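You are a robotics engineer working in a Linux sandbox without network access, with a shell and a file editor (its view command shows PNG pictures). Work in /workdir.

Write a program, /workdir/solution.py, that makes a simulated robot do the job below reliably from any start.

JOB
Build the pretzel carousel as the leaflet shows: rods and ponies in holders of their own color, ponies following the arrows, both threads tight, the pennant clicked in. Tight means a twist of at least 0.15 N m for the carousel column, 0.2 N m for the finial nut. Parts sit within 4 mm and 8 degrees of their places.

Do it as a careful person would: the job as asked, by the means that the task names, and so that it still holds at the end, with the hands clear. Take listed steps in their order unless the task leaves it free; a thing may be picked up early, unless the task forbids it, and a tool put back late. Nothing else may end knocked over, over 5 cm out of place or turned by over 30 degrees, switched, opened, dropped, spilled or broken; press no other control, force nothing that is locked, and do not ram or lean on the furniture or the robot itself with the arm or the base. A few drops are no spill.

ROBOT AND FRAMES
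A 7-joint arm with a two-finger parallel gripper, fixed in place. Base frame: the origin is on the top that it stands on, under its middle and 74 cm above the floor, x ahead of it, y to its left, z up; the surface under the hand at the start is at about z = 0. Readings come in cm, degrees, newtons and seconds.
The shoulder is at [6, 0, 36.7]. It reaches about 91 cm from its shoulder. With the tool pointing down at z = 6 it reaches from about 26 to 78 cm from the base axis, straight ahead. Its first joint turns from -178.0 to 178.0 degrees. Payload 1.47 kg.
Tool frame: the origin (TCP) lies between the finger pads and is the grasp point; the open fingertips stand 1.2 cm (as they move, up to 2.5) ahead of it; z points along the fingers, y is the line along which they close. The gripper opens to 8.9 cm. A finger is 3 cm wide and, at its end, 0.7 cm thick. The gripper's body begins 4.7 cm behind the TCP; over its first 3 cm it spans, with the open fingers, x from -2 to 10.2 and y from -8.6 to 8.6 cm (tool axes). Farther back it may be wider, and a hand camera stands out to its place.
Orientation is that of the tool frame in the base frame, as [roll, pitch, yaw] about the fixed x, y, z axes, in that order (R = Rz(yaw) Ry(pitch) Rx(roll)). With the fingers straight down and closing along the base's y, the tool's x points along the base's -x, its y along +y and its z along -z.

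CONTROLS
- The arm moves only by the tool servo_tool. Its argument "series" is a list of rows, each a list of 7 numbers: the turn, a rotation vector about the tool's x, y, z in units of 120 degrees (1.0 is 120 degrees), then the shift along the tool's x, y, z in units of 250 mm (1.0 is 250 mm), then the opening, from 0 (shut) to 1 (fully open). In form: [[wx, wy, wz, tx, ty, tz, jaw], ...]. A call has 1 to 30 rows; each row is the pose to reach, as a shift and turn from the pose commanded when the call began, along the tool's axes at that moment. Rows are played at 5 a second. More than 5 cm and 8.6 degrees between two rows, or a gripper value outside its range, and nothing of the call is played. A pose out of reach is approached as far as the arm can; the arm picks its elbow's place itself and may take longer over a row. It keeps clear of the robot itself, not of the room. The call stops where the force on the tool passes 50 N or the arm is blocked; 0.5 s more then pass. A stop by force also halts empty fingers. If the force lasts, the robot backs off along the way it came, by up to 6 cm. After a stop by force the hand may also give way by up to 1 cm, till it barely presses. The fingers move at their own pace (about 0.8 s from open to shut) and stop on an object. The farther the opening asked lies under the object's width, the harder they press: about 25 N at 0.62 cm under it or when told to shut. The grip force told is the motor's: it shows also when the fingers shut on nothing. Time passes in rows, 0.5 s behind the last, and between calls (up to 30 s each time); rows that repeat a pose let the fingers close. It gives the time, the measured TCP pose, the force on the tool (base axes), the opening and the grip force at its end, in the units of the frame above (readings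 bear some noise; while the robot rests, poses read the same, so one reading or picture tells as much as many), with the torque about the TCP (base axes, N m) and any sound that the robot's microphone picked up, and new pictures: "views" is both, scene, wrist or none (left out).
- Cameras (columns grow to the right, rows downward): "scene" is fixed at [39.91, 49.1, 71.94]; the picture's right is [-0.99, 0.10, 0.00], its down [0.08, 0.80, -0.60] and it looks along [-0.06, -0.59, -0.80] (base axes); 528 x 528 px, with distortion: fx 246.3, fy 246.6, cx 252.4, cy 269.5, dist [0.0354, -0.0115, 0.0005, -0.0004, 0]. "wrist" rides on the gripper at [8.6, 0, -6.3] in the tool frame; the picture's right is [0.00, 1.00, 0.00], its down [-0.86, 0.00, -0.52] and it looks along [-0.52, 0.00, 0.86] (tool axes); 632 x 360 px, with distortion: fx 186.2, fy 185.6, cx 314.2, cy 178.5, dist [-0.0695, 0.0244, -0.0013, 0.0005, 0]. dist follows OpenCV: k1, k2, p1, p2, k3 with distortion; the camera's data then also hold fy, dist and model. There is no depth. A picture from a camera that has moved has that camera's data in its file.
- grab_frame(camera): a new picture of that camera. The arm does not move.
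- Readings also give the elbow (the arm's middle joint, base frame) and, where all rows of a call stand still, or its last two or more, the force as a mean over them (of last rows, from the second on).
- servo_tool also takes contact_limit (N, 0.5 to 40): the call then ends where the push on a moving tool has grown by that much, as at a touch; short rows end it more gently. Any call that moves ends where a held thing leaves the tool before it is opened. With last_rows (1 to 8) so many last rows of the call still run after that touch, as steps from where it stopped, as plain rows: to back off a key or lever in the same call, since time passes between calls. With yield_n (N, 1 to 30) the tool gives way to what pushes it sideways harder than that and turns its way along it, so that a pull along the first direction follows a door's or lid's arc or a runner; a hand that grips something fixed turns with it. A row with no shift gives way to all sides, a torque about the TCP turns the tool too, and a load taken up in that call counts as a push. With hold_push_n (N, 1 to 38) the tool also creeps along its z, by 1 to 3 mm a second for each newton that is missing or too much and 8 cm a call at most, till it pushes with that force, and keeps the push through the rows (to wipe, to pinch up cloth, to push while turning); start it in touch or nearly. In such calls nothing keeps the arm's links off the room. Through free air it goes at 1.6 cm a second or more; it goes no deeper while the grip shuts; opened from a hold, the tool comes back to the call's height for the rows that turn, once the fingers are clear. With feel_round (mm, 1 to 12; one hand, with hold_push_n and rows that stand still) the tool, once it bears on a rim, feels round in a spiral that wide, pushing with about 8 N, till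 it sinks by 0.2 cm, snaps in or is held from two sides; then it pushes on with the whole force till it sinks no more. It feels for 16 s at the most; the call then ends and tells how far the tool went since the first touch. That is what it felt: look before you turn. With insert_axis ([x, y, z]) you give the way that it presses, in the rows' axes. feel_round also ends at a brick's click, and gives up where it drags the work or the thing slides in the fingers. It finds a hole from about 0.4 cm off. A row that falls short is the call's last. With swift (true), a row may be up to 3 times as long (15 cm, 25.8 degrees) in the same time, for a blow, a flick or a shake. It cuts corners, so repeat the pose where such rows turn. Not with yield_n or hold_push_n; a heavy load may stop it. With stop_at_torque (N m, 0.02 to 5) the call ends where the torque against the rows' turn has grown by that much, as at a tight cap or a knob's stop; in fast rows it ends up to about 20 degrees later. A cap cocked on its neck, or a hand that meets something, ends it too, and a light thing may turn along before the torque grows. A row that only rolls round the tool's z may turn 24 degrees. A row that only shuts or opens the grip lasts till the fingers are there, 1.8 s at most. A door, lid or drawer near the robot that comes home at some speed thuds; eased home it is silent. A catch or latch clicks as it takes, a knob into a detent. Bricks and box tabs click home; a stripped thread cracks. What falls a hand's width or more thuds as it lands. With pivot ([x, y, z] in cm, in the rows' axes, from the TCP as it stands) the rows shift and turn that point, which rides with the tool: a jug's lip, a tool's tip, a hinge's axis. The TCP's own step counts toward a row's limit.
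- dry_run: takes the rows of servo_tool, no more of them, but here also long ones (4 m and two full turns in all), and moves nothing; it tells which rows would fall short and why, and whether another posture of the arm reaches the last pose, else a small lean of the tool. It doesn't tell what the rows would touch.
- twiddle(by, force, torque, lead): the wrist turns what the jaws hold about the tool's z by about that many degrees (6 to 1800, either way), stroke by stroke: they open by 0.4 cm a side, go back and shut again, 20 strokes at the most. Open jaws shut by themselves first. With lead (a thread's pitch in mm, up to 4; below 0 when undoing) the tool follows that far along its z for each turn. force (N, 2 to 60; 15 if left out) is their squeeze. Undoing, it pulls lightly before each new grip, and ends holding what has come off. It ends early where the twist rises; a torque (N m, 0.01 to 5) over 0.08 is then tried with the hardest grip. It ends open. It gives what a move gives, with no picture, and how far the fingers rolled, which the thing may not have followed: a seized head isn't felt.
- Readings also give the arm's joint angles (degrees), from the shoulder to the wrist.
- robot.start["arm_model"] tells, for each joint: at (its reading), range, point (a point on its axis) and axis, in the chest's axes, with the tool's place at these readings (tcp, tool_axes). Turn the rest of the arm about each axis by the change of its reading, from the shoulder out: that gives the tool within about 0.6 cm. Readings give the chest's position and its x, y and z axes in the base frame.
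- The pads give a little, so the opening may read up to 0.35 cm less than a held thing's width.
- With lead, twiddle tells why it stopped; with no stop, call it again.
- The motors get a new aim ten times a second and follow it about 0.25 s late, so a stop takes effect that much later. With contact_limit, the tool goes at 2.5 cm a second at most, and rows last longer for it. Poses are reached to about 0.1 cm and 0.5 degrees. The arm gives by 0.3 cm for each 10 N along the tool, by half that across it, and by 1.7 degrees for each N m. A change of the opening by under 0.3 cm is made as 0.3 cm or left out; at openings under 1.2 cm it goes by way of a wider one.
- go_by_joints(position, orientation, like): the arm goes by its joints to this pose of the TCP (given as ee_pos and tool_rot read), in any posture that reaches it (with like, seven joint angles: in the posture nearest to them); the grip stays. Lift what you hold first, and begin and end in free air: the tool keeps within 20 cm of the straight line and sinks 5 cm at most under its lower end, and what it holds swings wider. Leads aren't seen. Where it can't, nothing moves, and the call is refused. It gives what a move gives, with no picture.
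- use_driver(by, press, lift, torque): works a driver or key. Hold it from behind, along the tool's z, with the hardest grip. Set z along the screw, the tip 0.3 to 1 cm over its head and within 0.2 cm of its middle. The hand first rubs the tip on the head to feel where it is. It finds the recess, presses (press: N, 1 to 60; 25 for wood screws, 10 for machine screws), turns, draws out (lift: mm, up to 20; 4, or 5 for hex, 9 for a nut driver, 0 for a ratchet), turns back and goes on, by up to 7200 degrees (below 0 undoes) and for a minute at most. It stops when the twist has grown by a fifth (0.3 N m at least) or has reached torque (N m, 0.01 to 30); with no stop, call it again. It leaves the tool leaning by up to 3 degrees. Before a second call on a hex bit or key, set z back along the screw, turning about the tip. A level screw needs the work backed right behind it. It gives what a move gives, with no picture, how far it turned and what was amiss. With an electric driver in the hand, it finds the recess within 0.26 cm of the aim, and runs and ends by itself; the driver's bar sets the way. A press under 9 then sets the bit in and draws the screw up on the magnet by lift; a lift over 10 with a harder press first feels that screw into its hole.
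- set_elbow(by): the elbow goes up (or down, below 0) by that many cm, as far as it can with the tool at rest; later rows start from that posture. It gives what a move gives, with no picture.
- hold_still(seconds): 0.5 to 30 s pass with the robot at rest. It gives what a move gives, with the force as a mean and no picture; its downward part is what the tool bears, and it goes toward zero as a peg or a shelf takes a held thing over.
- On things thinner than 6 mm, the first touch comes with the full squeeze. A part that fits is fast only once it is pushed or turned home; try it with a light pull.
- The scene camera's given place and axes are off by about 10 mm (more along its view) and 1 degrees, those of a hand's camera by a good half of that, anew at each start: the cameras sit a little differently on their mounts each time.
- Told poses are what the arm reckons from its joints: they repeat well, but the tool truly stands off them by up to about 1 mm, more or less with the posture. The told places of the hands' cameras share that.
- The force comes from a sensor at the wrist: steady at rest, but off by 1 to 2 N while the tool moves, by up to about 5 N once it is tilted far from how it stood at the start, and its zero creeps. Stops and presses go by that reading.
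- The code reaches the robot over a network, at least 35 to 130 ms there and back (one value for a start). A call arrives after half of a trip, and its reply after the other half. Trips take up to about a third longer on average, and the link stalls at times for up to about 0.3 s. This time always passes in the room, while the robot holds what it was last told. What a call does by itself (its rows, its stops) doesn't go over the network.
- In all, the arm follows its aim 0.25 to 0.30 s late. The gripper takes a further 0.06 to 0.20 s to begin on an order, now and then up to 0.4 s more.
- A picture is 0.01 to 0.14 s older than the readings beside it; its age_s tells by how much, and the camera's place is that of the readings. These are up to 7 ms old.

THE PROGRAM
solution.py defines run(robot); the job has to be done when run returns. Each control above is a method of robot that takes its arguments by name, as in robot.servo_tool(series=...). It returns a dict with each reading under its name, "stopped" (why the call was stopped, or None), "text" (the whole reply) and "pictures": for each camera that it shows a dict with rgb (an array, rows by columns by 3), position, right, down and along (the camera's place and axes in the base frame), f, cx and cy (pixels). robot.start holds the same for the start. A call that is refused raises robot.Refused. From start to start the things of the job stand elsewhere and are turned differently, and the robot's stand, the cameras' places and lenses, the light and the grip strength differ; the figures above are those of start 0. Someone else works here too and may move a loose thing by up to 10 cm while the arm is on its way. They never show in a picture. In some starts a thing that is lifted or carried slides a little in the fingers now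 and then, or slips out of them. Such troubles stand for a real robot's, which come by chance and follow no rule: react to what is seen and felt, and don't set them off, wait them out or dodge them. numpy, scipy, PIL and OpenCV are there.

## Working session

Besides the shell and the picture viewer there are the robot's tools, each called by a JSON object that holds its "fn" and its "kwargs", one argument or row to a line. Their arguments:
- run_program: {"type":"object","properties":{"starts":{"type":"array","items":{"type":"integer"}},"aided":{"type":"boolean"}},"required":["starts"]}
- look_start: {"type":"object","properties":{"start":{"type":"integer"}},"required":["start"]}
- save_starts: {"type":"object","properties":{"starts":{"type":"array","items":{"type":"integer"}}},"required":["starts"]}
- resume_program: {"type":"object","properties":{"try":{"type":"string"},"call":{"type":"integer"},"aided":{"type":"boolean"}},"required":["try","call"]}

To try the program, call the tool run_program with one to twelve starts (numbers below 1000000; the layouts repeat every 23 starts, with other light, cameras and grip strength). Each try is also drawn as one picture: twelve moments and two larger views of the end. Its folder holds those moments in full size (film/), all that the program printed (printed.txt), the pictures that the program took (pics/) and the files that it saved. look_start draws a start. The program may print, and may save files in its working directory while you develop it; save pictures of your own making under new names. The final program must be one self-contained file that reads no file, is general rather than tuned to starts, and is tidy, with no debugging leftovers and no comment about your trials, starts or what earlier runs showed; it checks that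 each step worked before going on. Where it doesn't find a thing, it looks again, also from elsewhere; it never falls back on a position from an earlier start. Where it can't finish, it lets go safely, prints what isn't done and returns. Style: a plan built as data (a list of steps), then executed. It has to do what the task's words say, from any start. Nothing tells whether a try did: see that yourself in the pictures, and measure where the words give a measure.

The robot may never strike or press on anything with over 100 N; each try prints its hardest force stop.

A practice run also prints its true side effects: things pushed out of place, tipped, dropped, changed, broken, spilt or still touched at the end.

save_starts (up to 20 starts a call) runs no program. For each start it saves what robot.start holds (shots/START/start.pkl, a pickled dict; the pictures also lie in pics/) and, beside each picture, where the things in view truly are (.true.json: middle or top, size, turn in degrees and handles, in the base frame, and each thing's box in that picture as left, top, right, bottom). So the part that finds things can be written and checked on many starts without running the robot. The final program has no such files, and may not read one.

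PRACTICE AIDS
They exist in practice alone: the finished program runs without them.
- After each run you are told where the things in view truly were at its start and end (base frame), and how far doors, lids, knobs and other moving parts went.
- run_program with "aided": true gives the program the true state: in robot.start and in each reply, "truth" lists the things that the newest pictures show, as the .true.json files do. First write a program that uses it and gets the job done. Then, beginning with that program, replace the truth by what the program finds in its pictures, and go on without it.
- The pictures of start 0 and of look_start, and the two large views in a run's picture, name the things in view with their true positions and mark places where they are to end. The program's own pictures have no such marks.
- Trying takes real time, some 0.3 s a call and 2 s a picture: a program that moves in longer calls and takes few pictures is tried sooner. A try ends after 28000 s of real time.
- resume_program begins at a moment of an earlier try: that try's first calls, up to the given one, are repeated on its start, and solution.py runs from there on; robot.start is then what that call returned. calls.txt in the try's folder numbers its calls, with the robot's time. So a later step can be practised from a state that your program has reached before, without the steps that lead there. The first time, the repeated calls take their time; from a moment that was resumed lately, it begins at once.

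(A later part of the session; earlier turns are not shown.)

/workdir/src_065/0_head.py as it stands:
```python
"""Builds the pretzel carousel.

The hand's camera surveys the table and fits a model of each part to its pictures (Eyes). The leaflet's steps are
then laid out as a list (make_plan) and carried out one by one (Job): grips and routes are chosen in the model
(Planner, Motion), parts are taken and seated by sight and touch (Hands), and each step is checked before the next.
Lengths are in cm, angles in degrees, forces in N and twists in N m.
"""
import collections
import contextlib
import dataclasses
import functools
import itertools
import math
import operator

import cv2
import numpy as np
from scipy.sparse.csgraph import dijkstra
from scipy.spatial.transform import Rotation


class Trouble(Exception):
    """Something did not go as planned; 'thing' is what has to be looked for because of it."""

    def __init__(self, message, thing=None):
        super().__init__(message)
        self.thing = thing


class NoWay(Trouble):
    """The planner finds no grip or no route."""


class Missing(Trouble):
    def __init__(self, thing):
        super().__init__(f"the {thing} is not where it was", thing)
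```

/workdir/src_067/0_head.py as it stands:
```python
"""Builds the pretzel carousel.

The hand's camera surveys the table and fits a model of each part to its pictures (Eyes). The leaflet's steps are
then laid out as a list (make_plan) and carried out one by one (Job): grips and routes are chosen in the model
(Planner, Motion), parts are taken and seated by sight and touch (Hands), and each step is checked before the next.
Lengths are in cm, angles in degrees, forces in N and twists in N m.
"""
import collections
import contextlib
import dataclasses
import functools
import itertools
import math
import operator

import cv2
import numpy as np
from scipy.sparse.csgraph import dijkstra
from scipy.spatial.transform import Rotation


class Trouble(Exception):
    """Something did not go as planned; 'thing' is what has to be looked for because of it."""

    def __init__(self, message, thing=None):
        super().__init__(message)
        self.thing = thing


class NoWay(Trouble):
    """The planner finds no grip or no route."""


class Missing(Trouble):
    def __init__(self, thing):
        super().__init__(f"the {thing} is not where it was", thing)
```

```bash
cd /workdir && cat sol_drag.py && cat mk.sh && ls runs | tail -30
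```

```text
import sys; sys.path.insert(0,'/workdir')
import devrun, dev
from lib import *
def run(robot):
    rng=np.random.default_rng(int(abs(robot.start['pictures']['scene']['position'][0])*1000)); st={}
    ci=Job.click_in; lo=Hands.lower
    def click_in(job,thing,seat):
        h,pl,b=job.hands,job.planner,job.kit.base
        if not st.get('set'):
            st['set']=1
            m=pl.next_move(thing,seat,job.arm.joints); h.take(thing,m.grip,m.stances[0]); g=h.grip._replace(pose=inv(thing.local))
            seats=[Seat(None,flat(*(b.T[:3,3]+polar(r,a))[:2])) for r in (12,13.5,15,17) for a in rng.permutation(np.arange(0,360,30))]
            seats=[s for s in seats if bulk(job.scene.others(b.family())).nearest(s.pose[None,:3,3])[0]>6 and job.scene.table.inset(s.pose[:3,3])>10]
            mv=next(filter(None,(pl.hold(thing,[g],s,job.arm.joints) for s in seats)))
            h.put_away(thing,mv)
            mv=pl.drag(thing,job.arm.joints); a=heading(b.T[:3,3]-thing.middle()); ar=bulk(job.scene.others([thing])); L=0
            for s in np.arange(.2,8,.2):
                d=polar(s,a)
                if ar.gap(moved_balls(shifted(thing.T,d),thing.shape.balls))<.1 or ar.gap(moved_balls(shifted(mv.stances[0].path[0],d),hand_balls(0)))<.3: break
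                L=s
            dev.P('## DRAG IN',L,thing.middle().round(1),(thing.middle()+polar(L,a)).round(1))
            h.drag(thing,mv._replace(seat=Seat(None,shifted(thing.T,polar(L,a)))))
            mv=pl.drag(thing,job.arm.joints)
            dev.P('## DRAG OUT',thing.middle().round(1),'gap %.1f'%ar.gap(moved_balls(thing.T,thing.shape.balls)),mv and (thing.middle()+(mv.seat.pose-thing.T)[:3,3]).round(1))
            if mv: h.drag(thing,mv)
            dev.P('## NOW',thing.middle().round(1))
        ci(job,thing,seat)
    def lower(h,thing,seat,stance):
        if thing.shape is PENNANT and seat.host and seat.host.shape is BASE and not st.get('off'):
            st['off']=1; d=rng.choice([-.9,.9]); dev.P('## OFFSET',d,polar(d,heading(stance.path[0][:3,0])).round(2))
            v=inv(stance.path[0])[:3,:3]@polar(d,heading(stance.path[0][:3,0])); thing.local=shifted(thing.local,v)
        return lo(h,thing,seat,stance)
    Job.click_in=click_in; Hands.lower=lower
    devrun.main(robot,skip=('rod','pony','rod guide','look_over'))
cat src/0_head.py src/[a-y]_*.py > lib.py
064_start1053
064_start1059
064_start1066
064_start1067
065_start1029
065_start1031
065_start1034
065_start1066
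065_start1067
065_start2318
066_start1031
067_start1070
067_start1071
067_start1072
067_start1073
067_start1074
067_start1075
067_start1076
067_start1077
067_start1078
067_start1079
067_start1080
067_start1081
068_start1080
069_start1066
069_start1071
069_start1076
069_start1077
069_start1079
069_start1080
```

```bash
cd /workdir && cat src/m_plan.py src/n_hands.py
```

```text
# ---------------------------------------------------------------- choosing grips

# 'path' runs from the tool's pose at the thing by way of the gate, where the load is free, into the open.
Stance = collections.namedtuple("Stance", "path posture turn")
Move = collections.namedtuple("Move", "cost grip seat stances")

# Costs: of a move that needs no second thought, of a new grip, of shifting the base, of a step that can't be done.
EASY, REGRIP, SHIFT, NO_WAY = 8.0, 4.0, 3.0, 100.0
HOVER = 4.5
LONGEST_DRAG = 9


def awkwardness(T, shoulder):
    """How far a place is from the handiest distance to the arm."""
    return abs(norm((T[:3, 3] - shoulder)[:2]) - 45)


class Stances:
    """The ways to hold a thing at one place, by grip and turn. They are worked out only as far as they matter."""

    def __init__(self, planner, thing, grips, seat=None, near=None):
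        self.motion, self.thing = planner.motion, thing
        self.blocks = planner.scene.obstacles(thing.family())
        self.lift = (seat or thing.seat or Seat(None, None)).lift
        self.spins = bool(seat and seat.spins)
        places = [(turn, seat_pose(seat, turn)) for turn in seat.turns] if seat else [(0, thing.T)]
        known, self.ways = {}, []
        self.index = np.zeros((len(grips), len(places)), int)
        for (i, grip), (j, (turn, T)) in itertools.product(enumerate(grips), enumerate(places)):
            key = (grip.opening, *np.round((T @ grip.pose)[:3].ravel() + 1e-4, 2))
            if key not in known:
                known[key] = len(self.ways)
                self.ways.append((grip, T))
            self.index[i, j] = known[key]
        self.turns = [turn for turn, _ in places]
        tools = [T @ grip.pose for grip, T in self.ways]
        self.postures = [sorted(((strain + planner.mistrust(tool) + (0 if near is None else norm(q - near) / 150), q)
                                 for strain, q in options), key=first)
                         for tool, options in zip(tools, self.motion.postures(tools))]
        self.cost = np.array([options[0][0] if options else np.inf for options in self.postures])
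        self.cramp, self.paths = {}, {}

    def work_out(self, k):
        """Takes way k one stage further; tells whether it was already worked out in full."""
        if k in self.paths:
            return True
        if k not in self.cramp:
            self.cramp[k] = self.crampedness(*self.ways[k])
        else:
            path = self.way_out(*self.ways[k], self.postures[k][0][1])
            if path:
                self.paths[k] = path
            else:
                del self.postures[k][0]
        self.cost[k] = self.postures[k][0][0] + self.cramp[k] if self.postures[k] else np.inf
        return False

    def crampedness(self, grip, T):
        tool, own = T @ grip.pose, self.thing.shape.blocks.moved(T)
        fingers = moved_balls(tool, np.r_[finger_balls(grip.opening), finger_balls(grip.width)])
        palm = np.r_[palm_balls(grip.opening), palm_balls(grip.width)]
        finger_gap, palm_gap = self.blocks.gap(fingers), self.blocks.gap(moved_balls(tool, palm))
        if self.spins:
            palm_gap = min(self.blocks.gap(moved_balls(tool @ flat(0, 0, turn), palm)) for turn in range(0, 360, 20)) - 0.6
        palm_gap = min(palm_gap, own.gap(moved_balls(tool, palm)) + 0.2)
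        if finger_gap < 0.1 - grip.brush or palm_gap < 0.4 * self.motion.caution:
            return np.inf
        return 30 * max(0, 0.1 - finger_gap) + 2 * max(0, 1 - finger_gap / 0.6) + 2 * max(0, 1 - palm_gap / 1.5)

    def way_out(self, grip, T, q):
        """The path and its last posture, if it is free both for the open hand and for the loaded one.
        On a path that runs sideways, the open fingers have to keep well off the thing itself."""
        tool = T @ grip.pose
        load = moved_balls(inv(grip.pose), self.thing.shape.balls)
        empty, shut, loaded = hand_balls(grip.opening), hand_balls(grip.width), hand_balls(grip.width, load)
        own = self.thing.shape.blocks.moved(T)
        around = self.blocks + own
        up = T[:3, 2] if self.lift >= OUT_OF_GUIDE else UP
        rise = [shifted(tool, h * up) for h in np.linspace(0, self.lift, math.ceil(self.lift / 1.2) + 1)]
        outward = (tool[:3, 3] - self.motion.kin.shoulder) * (1, 1, 0)
        handier = outward / norm(outward) * np.sign(45 - norm(outward))

        def free(posture, riders, margin):
            return (self.motion.spare(posture, padded(empty, margin), around) > 0
                    and self.motion.spare(posture, padded(riders, margin), self.blocks) > 0)

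        slants = [(climb * UP + aside * handier, 0.4) for climb, aside in ((0.8, 0.6), (0.6, 0.8))]
        for direction, leeway in [(UP, 0), (-tool[:3, 2], 0)] + slants:
            poses = rise + [shifted(rise[-1], s * direction) for s in np.arange(1.2, 20, 1.2)]
            passed, brush = [], grip.brush
            for k, (pose, posture) in enumerate(zip(poses, self.motion.along(q, poses))):
                grazes = k >= len(rise) and own.gap(moved_balls(pose, finger_balls(grip.opening))) < leeway - grip.brush
                if grazes or not free(posture, loaded if k >= len(rise) else shut, 0.05 - brush):
                    break
                passed.append((pose, posture))
                if brush and free(posture, loaded, 0.3):
                    brush = 0
                if lowest(pose, loaded) > CRUISE and k >= len(rise) and free(posture, loaded, TRAVEL_MARGIN):
                    break
            if len(passed) < len(rise):
                return None
            for pose, posture in passed[:len(rise) - 1:-1]:
                if free(posture, loaded, TRAVEL_MARGIN):
                    return [tool, rise[-1], pose], posture
        return None

    def best(self):
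        """For each grip, its cheapest way so far."""
        return self.index[np.arange(len(self.index)), self.cost[self.index].argmin(axis=1)]

    def joints(self, ways):
        return np.array([self.postures[k][0][1] if self.postures[k] else np.zeros(7) for k in ways])

    def stance(self, i, k):
        return Stance(*self.paths[k], self.turns[list(self.index[i]).index(k)])


def cheapest(grips, seat, *places):
    """The cheapest grip that serves at all the places, or None. A long swing between them counts against it."""
    while grips:
        ways = [place.best() for place in places]
        total = np.array([grip.cost for grip in grips]) + sum(place.cost[k] for place, k in zip(places, ways))
        swings = np.diff([place.joints(k) for place, k in zip(places, ways)], axis=0)
        i = int(np.argmin(total + np.linalg.norm(swings, axis=2).sum(axis=0) / 90))
        if not np.isfinite(total[i]):
            break
        if all(place.work_out(k[i]) for place, k in zip(places, ways)):
            return Move(total[i], grips[i], seat, [place.stance(i, k[i]) for place, k in zip(places, ways)])
    return None


def suited(grips, seat):
    """The grips that serve at a seat: where the thing is to be spun, only those along its axis."""
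    return [grip for grip in grips if grip.pose[2, 2] < -0.998 or not seat.spins]


class Planner:
    """Chooses how to take a thing to its seat, if need be by way of another place."""

    def __init__(self, motion, scene):
        self.motion, self.scene, self.failed = motion, scene, []

    def mistrust(self, tool):
        """Extra cost for a tool pose like one that has led to trouble."""
        return 2 * sum(norm((tool - other)[:3, 3]) < 2 and turn_between(tool, other) < 12 for other in self.failed) ** 2

    def hold(self, thing, grips, seat=None, near=None):
        """How to hold a thing at a seat, or where it is."""
        return cheapest(grips, seat, Stances(self, thing, grips, seat, near))

    def at_seat(self, thing, seat, near=None):
        return self.hold(thing, suited(thing.shape.rests["upright"].grips, seat), seat, near)

    def sweep(self, thing, tool, q, opening):
        """The tool's poses as it turns clockwise about a thing's axis, as far as there is room for that."""
        axis, blocks, hand = frame(thing.T[:3, 3]), self.scene.obstacles([thing]), palm_balls(opening)
        poses = [axis @ flat(0, 0, -angle) @ inv(axis) @ tool for angle in range(0, 37, 3)]
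        postures, _ = self.motion.kin.refine([q] * len(poses), np.array(poses), range(7))
        room = np.array([self.motion.spare(posture, hand, blocks) for posture in postures])
        return poses[1:np.cumprod(room > min(0.6, room[0] - 0.3)).sum()]

    def hold_to_turn(self, thing, grips, near):
        """How to hold a thing where it is, with as much room as can be had for turning it."""
        def cost(move):
            (tool, _, _), posture, _ = move.stances[0]
            return move.cost - len(self.sweep(thing, tool, posture, move.grip.opening))

        return min(filter(None, (self.hold(thing, [grip], near=near) for grip in grips)), key=cost, default=None)

    def transfer(self, thing, seat, known, near=None):
        """How to take a thing straight to a seat. 'known' keeps the stances at both places for later calls."""
        grips, places = suited(thing.grips(), seat), []
        for place, T, joints in ((None, thing.T, near), (seat, seat_pose(seat, seat.turns[0]), None)):
            key = (thing.rest, len(grips), place is None, T.tobytes())
            known[key] = known.get(key) or Stances(self, thing, grips, place, joints)
            places.append(known[key])
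        return cheapest(grips, seat, *places)

    def stopovers(self, thing, rest):
        """Seats where a thing can be put down for a new grip; each way round counts as one where that matters."""
        shoulder, berths = self.motion.kin.shoulder, [seat for seat in thing.berths if seat.rest == rest]
        free = sorted(self.scene.vacant(berths, thing), key=lambda seat: awkwardness(seat_pose(seat), shoulder))
        if len(thing.shape.turns) == 1:
            free = [seat._replace(turns=(turn,)) for seat in free for turn in seat.turns if turn % 45 == 0]
        return free if berths else list(itertools.islice(self.scene.spots(thing, shoulder, rest), 4))

    def next_move(self, thing, seat, near=None):
        """The first move toward the seat, with a cost for the whole way; None if there is no way.
        On that way a thing may be stood up, and be put down elsewhere once as it lies and once as it stands."""
        known = {}

        def search(joints, may_shift):
            best = self.transfer(thing, seat, known, joints)
            for rest in ["upright"] * (thing.rest != "upright") + [thing.rest] * may_shift:
                stands_up = rest != thing.rest
                for stopover in self.stopovers(thing, rest):
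                    if best and best.cost < (EASY if best.seat is seat else EASY + REGRIP):
                        return best
                    move = self.transfer(thing, stopover, known, joints)
                    if not move or (best and move.cost + REGRIP >= best.cost):
                        continue
                    with in_thought([thing]):
                        thing.settle(stopover, move.stances[1].turn)
                        onward = search(None, stands_up)
                    if onward and (not best or onward.cost + REGRIP < best.cost):
                        best = move._replace(cost=max(move.cost, onward.cost) + REGRIP)
            return best

        hopeful = self.transfer(thing, seat, known, near) or (self.at_seat(thing, seat) and self.hold(thing, thing.grips()))
        return search(near, True) if hopeful else None

    def snatch(self, thing, near):
        """How to pick a loose thing up roughly; the move has no seat."""
        return self.hold(thing, [grip for grip in thing.shape.rough if (thing.T @ grip.pose)[2, 2] < -0.3], near=near)

    def drag(self, thing, near):
        """How to put the shut fingertips on a thing that lies on the table; the move's seat is the best place to draw it to."""
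        table, balls = self.scene.table, moved_balls(thing.T, thing.shape.balls)
        around, P = table.room + bulk(self.scene.others([thing])), apply(thing.T, thing.shape.spots[0][1])
        x, y, _ = P[np.argmax(around.nearest(P) - 0.5 * ((P - thing.middle()) ** 2).sum(axis=1))]
        grips = [grip._replace(pose=inv(thing.T) @ grip.pose) for grip in touches((x, y, balls[:, 2:].sum(axis=1).max() + 0.2))]
        move = None if thing.seat or thing.rest == "upright" else self.hold(thing, grips, near=near)
        if not move:
            return None
        (tool, _, clear), posture, _ = move.stances[0]
        posture, places = [posture, *self.motion.along(posture, beeline(clear, tool, 1.2))][-1], []
        for way in ROUND:
            shifts = [polar(length, way) for length in range(1, LONGEST_DRAG)]
            for shift, q in zip(shifts, self.motion.along(posture, [shifted(tool, shift) for shift in shifts])):
                T = shifted(thing.T, shift)
                gap = around.gap(moved_balls(T, thing.shape.balls))
                if min(gap, self.motion.spare(q, hand_balls(0), around)) < 0:
                    break
                places.append((min(gap, table.inset(T[None, :3, 3])[0] / 2) - awkwardness(T, self.motion.kin.shoulder) / 8, T))
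        return move._replace(seat=Seat(None, max(places, key=first)[1])) if places else None

    def opening_move(self, thing, seat, near):
        """How to begin with a thing. Where a loose one lies askew, hemmed in or at a bad distance, rougher means
        take the place of those that don't serve or have failed twice."""
        means, doubted = [lambda: self.next_move(thing, seat, near)], []
        handy = self.scene.roomy(thing) and awkwardness(thing.T, self.motion.kin.shoulder) < 18
        if not (thing.host or (thing.grips() and (len(thing.shape.rests) == 1 or handy))):
            means += [lambda: self.snatch(thing, near), lambda: self.drag(thing, near)]
        for move in filter(None, (plan() for plan in means)):
            if self.mistrust(move.stances[0].path[0]) < EASY:
                return move
            doubted.append(move)
        return min(doubted, key=first, default=None)

    def put_down(self, thing, grip, seat, near, misses):
        """How to bring a thing that is in the hand to the seat, or else to a holder or the table. After every two
        misses one more of these is passed over; for a pony also the stalls, which are as tight as the slots."""
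        choices = [[seat] if seat and suited([grip], seat) else [], self.stopovers(thing, "upright")]
        choices += [self.stopovers(thing, rest) for rest in thing.shape.rests if rest != "upright"]
        places = itertools.chain(*choices[misses // 2 * (1 + (thing.shape is PONY)):])
        return next(filter(None, (self.hold(thing, [grip], place, near) for place in places)), None)

    def lay_downs(self, thing, riders, near):
        """Tool poses and postures that hold a thing over the bare table as nearly at rest as they can, the best first."""
< truncated lines 260-272 >
...n easy the steps would be, as the scene stands."""
        total = 0.0
        with in_thought([step.thing for step in steps]):
            for thing, seat in ((step.thing, step.seat) for step in steps):
                if total < enough and not seats_only:
                    move = self.next_move(thing, seat)
                    total += max(0, move.cost - EASY - REGRIP * (move.seat is not seat)) if move else NO_WAY
                elif total < enough and (seat.spins or thing.shape is PONY):
                    move = self.at_seat(thing, seat)
                    total += max(0, move.cost - EASY / 2) if move else NO_WAY
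                thing.settle(seat, seat.turns[0])
        return total

    def better_site(self, base, steps):
        """A seat for the base at which the steps are much easier than where it stands, or None."""
        bound = self.toil(steps, seats_only=True) - SHIFT
        sites = [Seat(None, base.T), *itertools.islice(self.scene.spots(base, self.motion.kin.shoulder, apart=5), 30)]
        ranked = []
        for turn, site in itertools.product((0, 20, -20, 10, -10, 30), sites):
            if bound > 0 and sum(cost < 1 for cost, _ in ranked) < 3:
                with in_thought([base]):
                    base.settle(site, turn)
                    ranked.append((self.toil(steps, True, min(bound, NO_WAY)), site._replace(turns=(turn,))))
        ranked = [site for cost, site in sorted(ranked, key=lambda rank: int(rank[0])) if cost < min(bound, NO_WAY)]
        best, least = None, self.toil(steps) - SHIFT if ranked else 0
        for site in itertools.islice((site for site in ranked if least > 0 and self.transfer(base, site, {})), 4):
            with in_thought([base]):
                base.settle(site, site.turns[0])
                cost = self.toil(steps, enough=least)
            if cost < least:
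                best, least = site, cost - SHIFT
        return best


# ---------------------------------------------------------------- taking and putting

TOUCH = 3.0
BUMP = 7.0
NUDGES = [(0, 0, 0), (0.13, 0, 0), (-0.13, 0, 0), (0, 0.13, 0), (0, -0.13, 0), (0.24, 0, 0), (-0.24, 0, 0)]


class Hands:
    """Takes things and puts them in their seats, by sight and by touch."""

    def __init__(self, eyes, planner):
        self.eyes, self.planner, self.mover, self.arm = eyes, planner, eyes.mover, eyes.arm
        self.grip, self.misses, self.last_aim, self.way_back = Grip(np.eye(4), 0, 0), 0, np.eye(4), []

    def checked(self, goal):
        """The goal, provided it is near enough to the one that was planned for."""
        if norm((goal - self.last_aim)[:3, 3]) > 1.2 or turn_between(goal, self.last_aim) > 9:
            raise Trouble("things don't stand as planned")
        return goal

    def come_down(self, stance, aim):
        """Follows a stance's path down to its gate, toward the tool pose that aim() makes out; gives that pose."""
        tool, gate, clear = stance.path
        self.last_aim = tool
        if not self.mover.go(clear, stance.posture):
            raise NoWay("there is no free way")
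        lift, out = (gate - tool)[:3, 3], (clear - gate)[:3, 3]
        self.way_back = [clear[:3, 3]]
        for offset in (lift + out * np.clip((3.5 - lift[2]) / norm(out), 0, 1), lift):
            goal = self.checked(aim())
            self.mover.approach(shifted(goal, offset), goal, BUMP)
            if norm((self.arm.T - shifted(goal, offset))[:3, 3]) > 1.2:
                raise Trouble("something is in the way")
        self.way_back.insert(0, goal[:3, 3] + lift)
        return goal

    def withdraw(self):
        """Goes back the way the hand came; where the arm is in its own way, with the elbow set anew."""
        while self.way_back:
            goal = frame(self.way_back.pop(0), self.arm.asked[:3, :3])
            for rise in (0, 0, 6, -12):
                if rise:
                    with contextlib.suppress(Trouble):
                        self.arm.call("set_elbow", self.arm.asked, by=rise)
                if self.arm.slide(goal, 1.2) or self.arm.reading["stopped"]:
                    break

    def enclose(self, thing, grip, stance):
        """Brings the open fingers round a thing."""
        def aim():
            self.eyes.track(thing, [self.eyes.look()])
            return thing.T @ grip.pose

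        self.arm.set_jaws(grip.opening)
        goal = self.come_down(stance, aim)
        if not self.arm.slide(goal, 0.4, contact_limit=TOUCH + 1) and norm((self.arm.T - goal)[:3, 3]) > 0.25 + grip.brush:
            raise Trouble(f"the fingers don't get round the {thing}", thing)
        self.grip = grip

    def holds(self):
        return abs(self.arm.width - self.grip.width) < 0.45 and self.arm.reading["gripper_force"] > 3

    def shut(self, thing):
        self.arm.set_jaws(self.grip.width - thing.shape.squeeze)
        if not self.holds():
            raise Missing(thing)

    def take(self, thing, grip, stance):
        self.enclose(thing, grip, stance)
        if thing.shape is PENNANT and not thing.seat:
            self.arm.slide(shifted(self.arm.T, -0.7 * UP), 0.1, contact_limit=TOUCH)
        unloaded = self.arm.force[2]
        self.shut(thing)
        gripped = self.arm.T
        if thing.host and thing.host.shape is TRAY:
            self.arm.slide(frame(self.way_back[0], self.arm.asked[:3, :3]), 1.2)
            if unloaded - self.arm.force[2] > 1.15:
                self.arm.slide(gripped, 0.4, contact_limit=BUMP)
                raise Trouble(f"the {thing} is stuck in the {thing.host}", thing)
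        off = untwist(inv(gripped) @ thing.T @ grip.pose) * (1, 0, 1, 0, 1, 0)
        thing.put(twist(off) @ inv(grip.pose) @ flat(0, 0, grip.swivel), self.arm, thing.rest)
        self.misses = 0
        self.withdraw()
        self.check_hold(thing)

    def drag(self, thing, move):
        """Draws a thing along the table under the shut fingertips, and looks at it anew."""
        stroke = (move.seat.pose - thing.T)[:3, 3]
        self.enclose(thing, move.grip, move.stances[0])
        self.press(TOUCH + 1, 1.5)
        self.arm.slide(shifted(self.arm.asked, stroke), 0.5, contact_limit=2 * BUMP)
        self.way_back.insert(0, self.arm.T[:3, 3] + 1.5 * UP)
        thing.lay(shifted(thing.T, stroke))
        self.withdraw()
        self.eyes.locate(thing, [])

    def check_hold(self, thing):
        if not self.holds():
            raise Missing(thing)

    def height_over(self, goal):
        return (self.arm.T - goal)[2, 3]

    def touch_down(self, thing, goal, depth):
        """Goes down till the held thing bears; tells whether that is near the goal."""
        for push, pace in ((TOUCH, 0.1 if thing.shape is PONY else 0.25), (TOUCH + 1, 0.1)):
            if self.arm.slide(shifted(goal, -UP), pace, contact_limit=push):
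                raise Trouble(f"nothing bears the {thing}")
            self.check_hold(thing)
            if self.height_over(goal) < depth / 2:
                return True
        return False

    def poke_round(self, thing, aim, seat):
        """Lifts the held thing off the rim and tries places close by; tells whether it went in."""
        for nudge in NUDGES:
            self.arm.slide(shifted(self.arm.asked, 0.5 * UP))
            target = shifted(self.checked(aim()), seat_pose(seat)[:3, :3] @ nudge)
            self.arm.slide(shifted(target, max(self.height_over(target), seat.depth + 0.3) * UP), contact_limit=BUMP)
            if self.touch_down(thing, target, seat.depth):
                return True
        return False

    def rock(self, thing, angle):
        """Eases the held thing a little and tips it about its foot, in the plane of the pads."""
        foot = frame(thing.T[:3, 3], self.arm.T[:3, :3])
        tipped = foot @ frame(R=rot("y", angle)) @ inv(foot) @ self.arm.T
        self.arm.slide(shifted(tipped, 0.1 * UP), turn=2, contact_limit=BUMP)

    def reckon_aside(self, thing, distance, toward):
        """Notes that the held thing stands farther to one side than it seemed."""
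        thing.local = inv(self.arm.T) @ shifted(thing.T, polar(distance, heading(toward)))

    def feel_round(self, thing, aim, seat):
        """Rubs the held thing round on the rim; tells whether it went in, though it may have slid in the fingers.
        The pennant may stand askew between the pads and jam, so it is also tried tipped both ways; it may also
        drop off the outside of its narrow rim."""
        goal, start = aim(), self.arm.T
        for angle in (0, 5, -10):
            if angle and thing.shape is PENNANT:
                self.rock(thing, angle)
            before = self.arm.T
            self.arm.play([np.zeros(6)] * 3, hold_push_n=5, feel_round=4, insert_axis=(-self.arm.T[2, :3]).tolist())
            self.check_hold(thing)
            went, too_low = (self.arm.T - before)[:2, 3], self.height_over(start) < -1.15 or self.height_over(goal) < -0.5
            if thing.shape is PENNANT and too_low and norm(went) > 0.25:
                self.reckon_aside(thing, 1 - norm(went), went)
                return False
            if self.height_over(goal) < (1.8 if thing.shape in SLIM and self.arm.reading["stopped"] else seat.depth / 2):
                return True
        return False

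    def lower(self, thing, seat, stance):
        """Lets the held thing down till it bears in the seat; gives its turn there."""
        turn = min(seat.turns, key=lambda turn: turn_between(seat_pose(seat, turn) @ inv(thing.local), stance.path[0]))

        def goal():
            return seat_pose(seat, turn) @ inv(thing.local)

        def aim():
            self.check_hold(thing)
            views = [self.eyes.look()]
            self.eyes.track_in_hand(thing, views)
            if seat.host and seat.host.shape in CARRIERS:
                self.eyes.track(seat.host, views, seat_pose(seat)[:3, 3])
            return shifted(goal(), self.eyes.hole_offset(seat, views))

        if seat.host and thing.shape in (GUIDE, CANOPY):
            self.eyes.track(seat.host, self.eyes.views_of(seat.host.T[:3, 3], 38, lean=0))
        self.come_down(stance, aim)
        if not self.touch_down(thing, goal(), seat.depth) and self.height_over(aim()) > (seat.depth / 2 if seat.host else 2.5):
            search = self.poke_round if thing.shape is PONY else self.feel_round
            if not (seat.host and search(thing, aim, seat)):
                raise Trouble(f"the {thing} doesn't go in", seat.host)
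        return turn

    def let_go(self, thing, seat, turn):
        thing.settle(seat, turn)
        self.arm.set_jaws(self.grip.opening)
        self.withdraw()

    def lay_down(self, thing):
        """Lays the held thing on the bare table, however it is held."""
        if not self.mover.go_to_any(self.planner.lay_downs(thing, self.mover.riders(), self.arm.joints), ESCAPES):
            raise NoWay(f"there is no place for the {thing}")
        self.last_aim, self.way_back = self.arm.T, [self.arm.T[:3, 3] + 2 * UP]
        self.release_below()

    def release_below(self):
        """Goes straight down till the hand or its load bears, lets go there and withdraws."""
        self.arm.slide(shifted(self.arm.T, -self.arm.T[2, 3] * UP), 0.4, contact_limit=TOUCH)
        self.arm.slide(shifted(self.arm.T, (0.15 if self.holds() else 1.5) * UP))
        self.arm.set_jaws(self.grip.opening)
        for thing in self.arm.guests[:]:
            thing.lay(thing.T)
        self.withdraw()

    def plan_put_down(self, thing, seat):
        return self.planner.put_down(thing, self.grip._replace(pose=inv(thing.local)), seat, self.arm.joints, self.misses)

    def bring(self, thing, seat):
        """Takes a thing to its seat, by way of other places where it needs a new grip. Ends with it still held."""
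        self.set_aside(keep=thing)
        for _ in range(6):
            if thing.held:
                move = self.plan_put_down(thing, seat)
            else:
                move = self.planner.opening_move(thing, seat, self.arm.joints)
                if not move:
                    break
                if not move.grip.width:
                    self.drag(thing, move)
                    continue
                self.take(thing, move.grip, move.stances[0])
            if move and move.seat is seat:
                return self.lower(thing, seat, move.stances[-1])
            self.put_away(thing, move)
        raise NoWay(f"no grip serves for the {thing}", None if thing.host else thing)

    def put_away(self, thing, move):
        """Puts the held thing into the move's seat, or on the table where there is none; there it is looked at anew."""
        if move and move.seat:
            self.let_go(thing, move.seat, self.lower(thing, move.seat, move.stances[-1]))
        else:
            self.lay_down(thing)
        if not thing.host:
            self.eyes.locate(thing, [])

    def set_aside(self, keep=None):
        """Frees the hand of what it holds."""
        for thing in [thing for thing in self.arm.guests if thing is not keep]:
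            self.put_away(thing, self.plan_put_down(thing, None))

    def back_out(self):
        """Breaks off what the hand was at; gives the thing that has left it, if one has."""
        dropped = None if self.holds() else next(iter(self.arm.guests), None)
        if self.arm.asked_width < self.grip.width and (dropped or not self.arm.guests):
            self.arm.set_jaws(self.grip.opening)
        if not dropped:
            self.planner.failed.append(self.last_aim)
            self.misses += 1
        self.withdraw()
        return dropped

    def press(self, force, most, done=lambda: False):
        """Pushes straight down, bit by bit, till done, or till the force or the longest way is reached."""
        start, zero = self.arm.T, self.arm.force[2]
        step = np.r_[-0.1 * start[2, :3], np.zeros(3)]
        for _ in range(25):
            if done() or self.arm.force[2] - zero > force or (start - self.arm.T)[2, 3] > most:
                break
            self.arm.play([step, step])

    def wrench(self, thing, enough):
        """Turns the enclosed thing clockwise about its axis till the twist is enough; gives the twist that was felt."""
        def twist_now():
            lever = (self.arm.T - thing.T)[:3, 3] / 100
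            return self.arm.reading["torque"][2] + np.cross(lever, self.arm.force)[2]

        def twist_at_rest():
            self.arm.play([np.zeros(6)])
            return twist_now()

        zero, felt = np.mean([twist_at_rest() for _ in range(4)]), [0.0, 0.0]
        self.shut(thing)
        start = shifted(self.arm.T, -0.1 * UP)
        for pose in self.planner.sweep(thing, start, self.arm.joints, self.grip.opening):
            self.arm.slide(pose, turn=1.6)
            felt.append(twist_now() - zero)
            if sorted(felt)[-2] > enough:
                break
        self.arm.set_jaws(self.grip.opening)
        self.arm.slide(shifted(start, 0.1 * UP))
        return sorted(felt)[-2]
```

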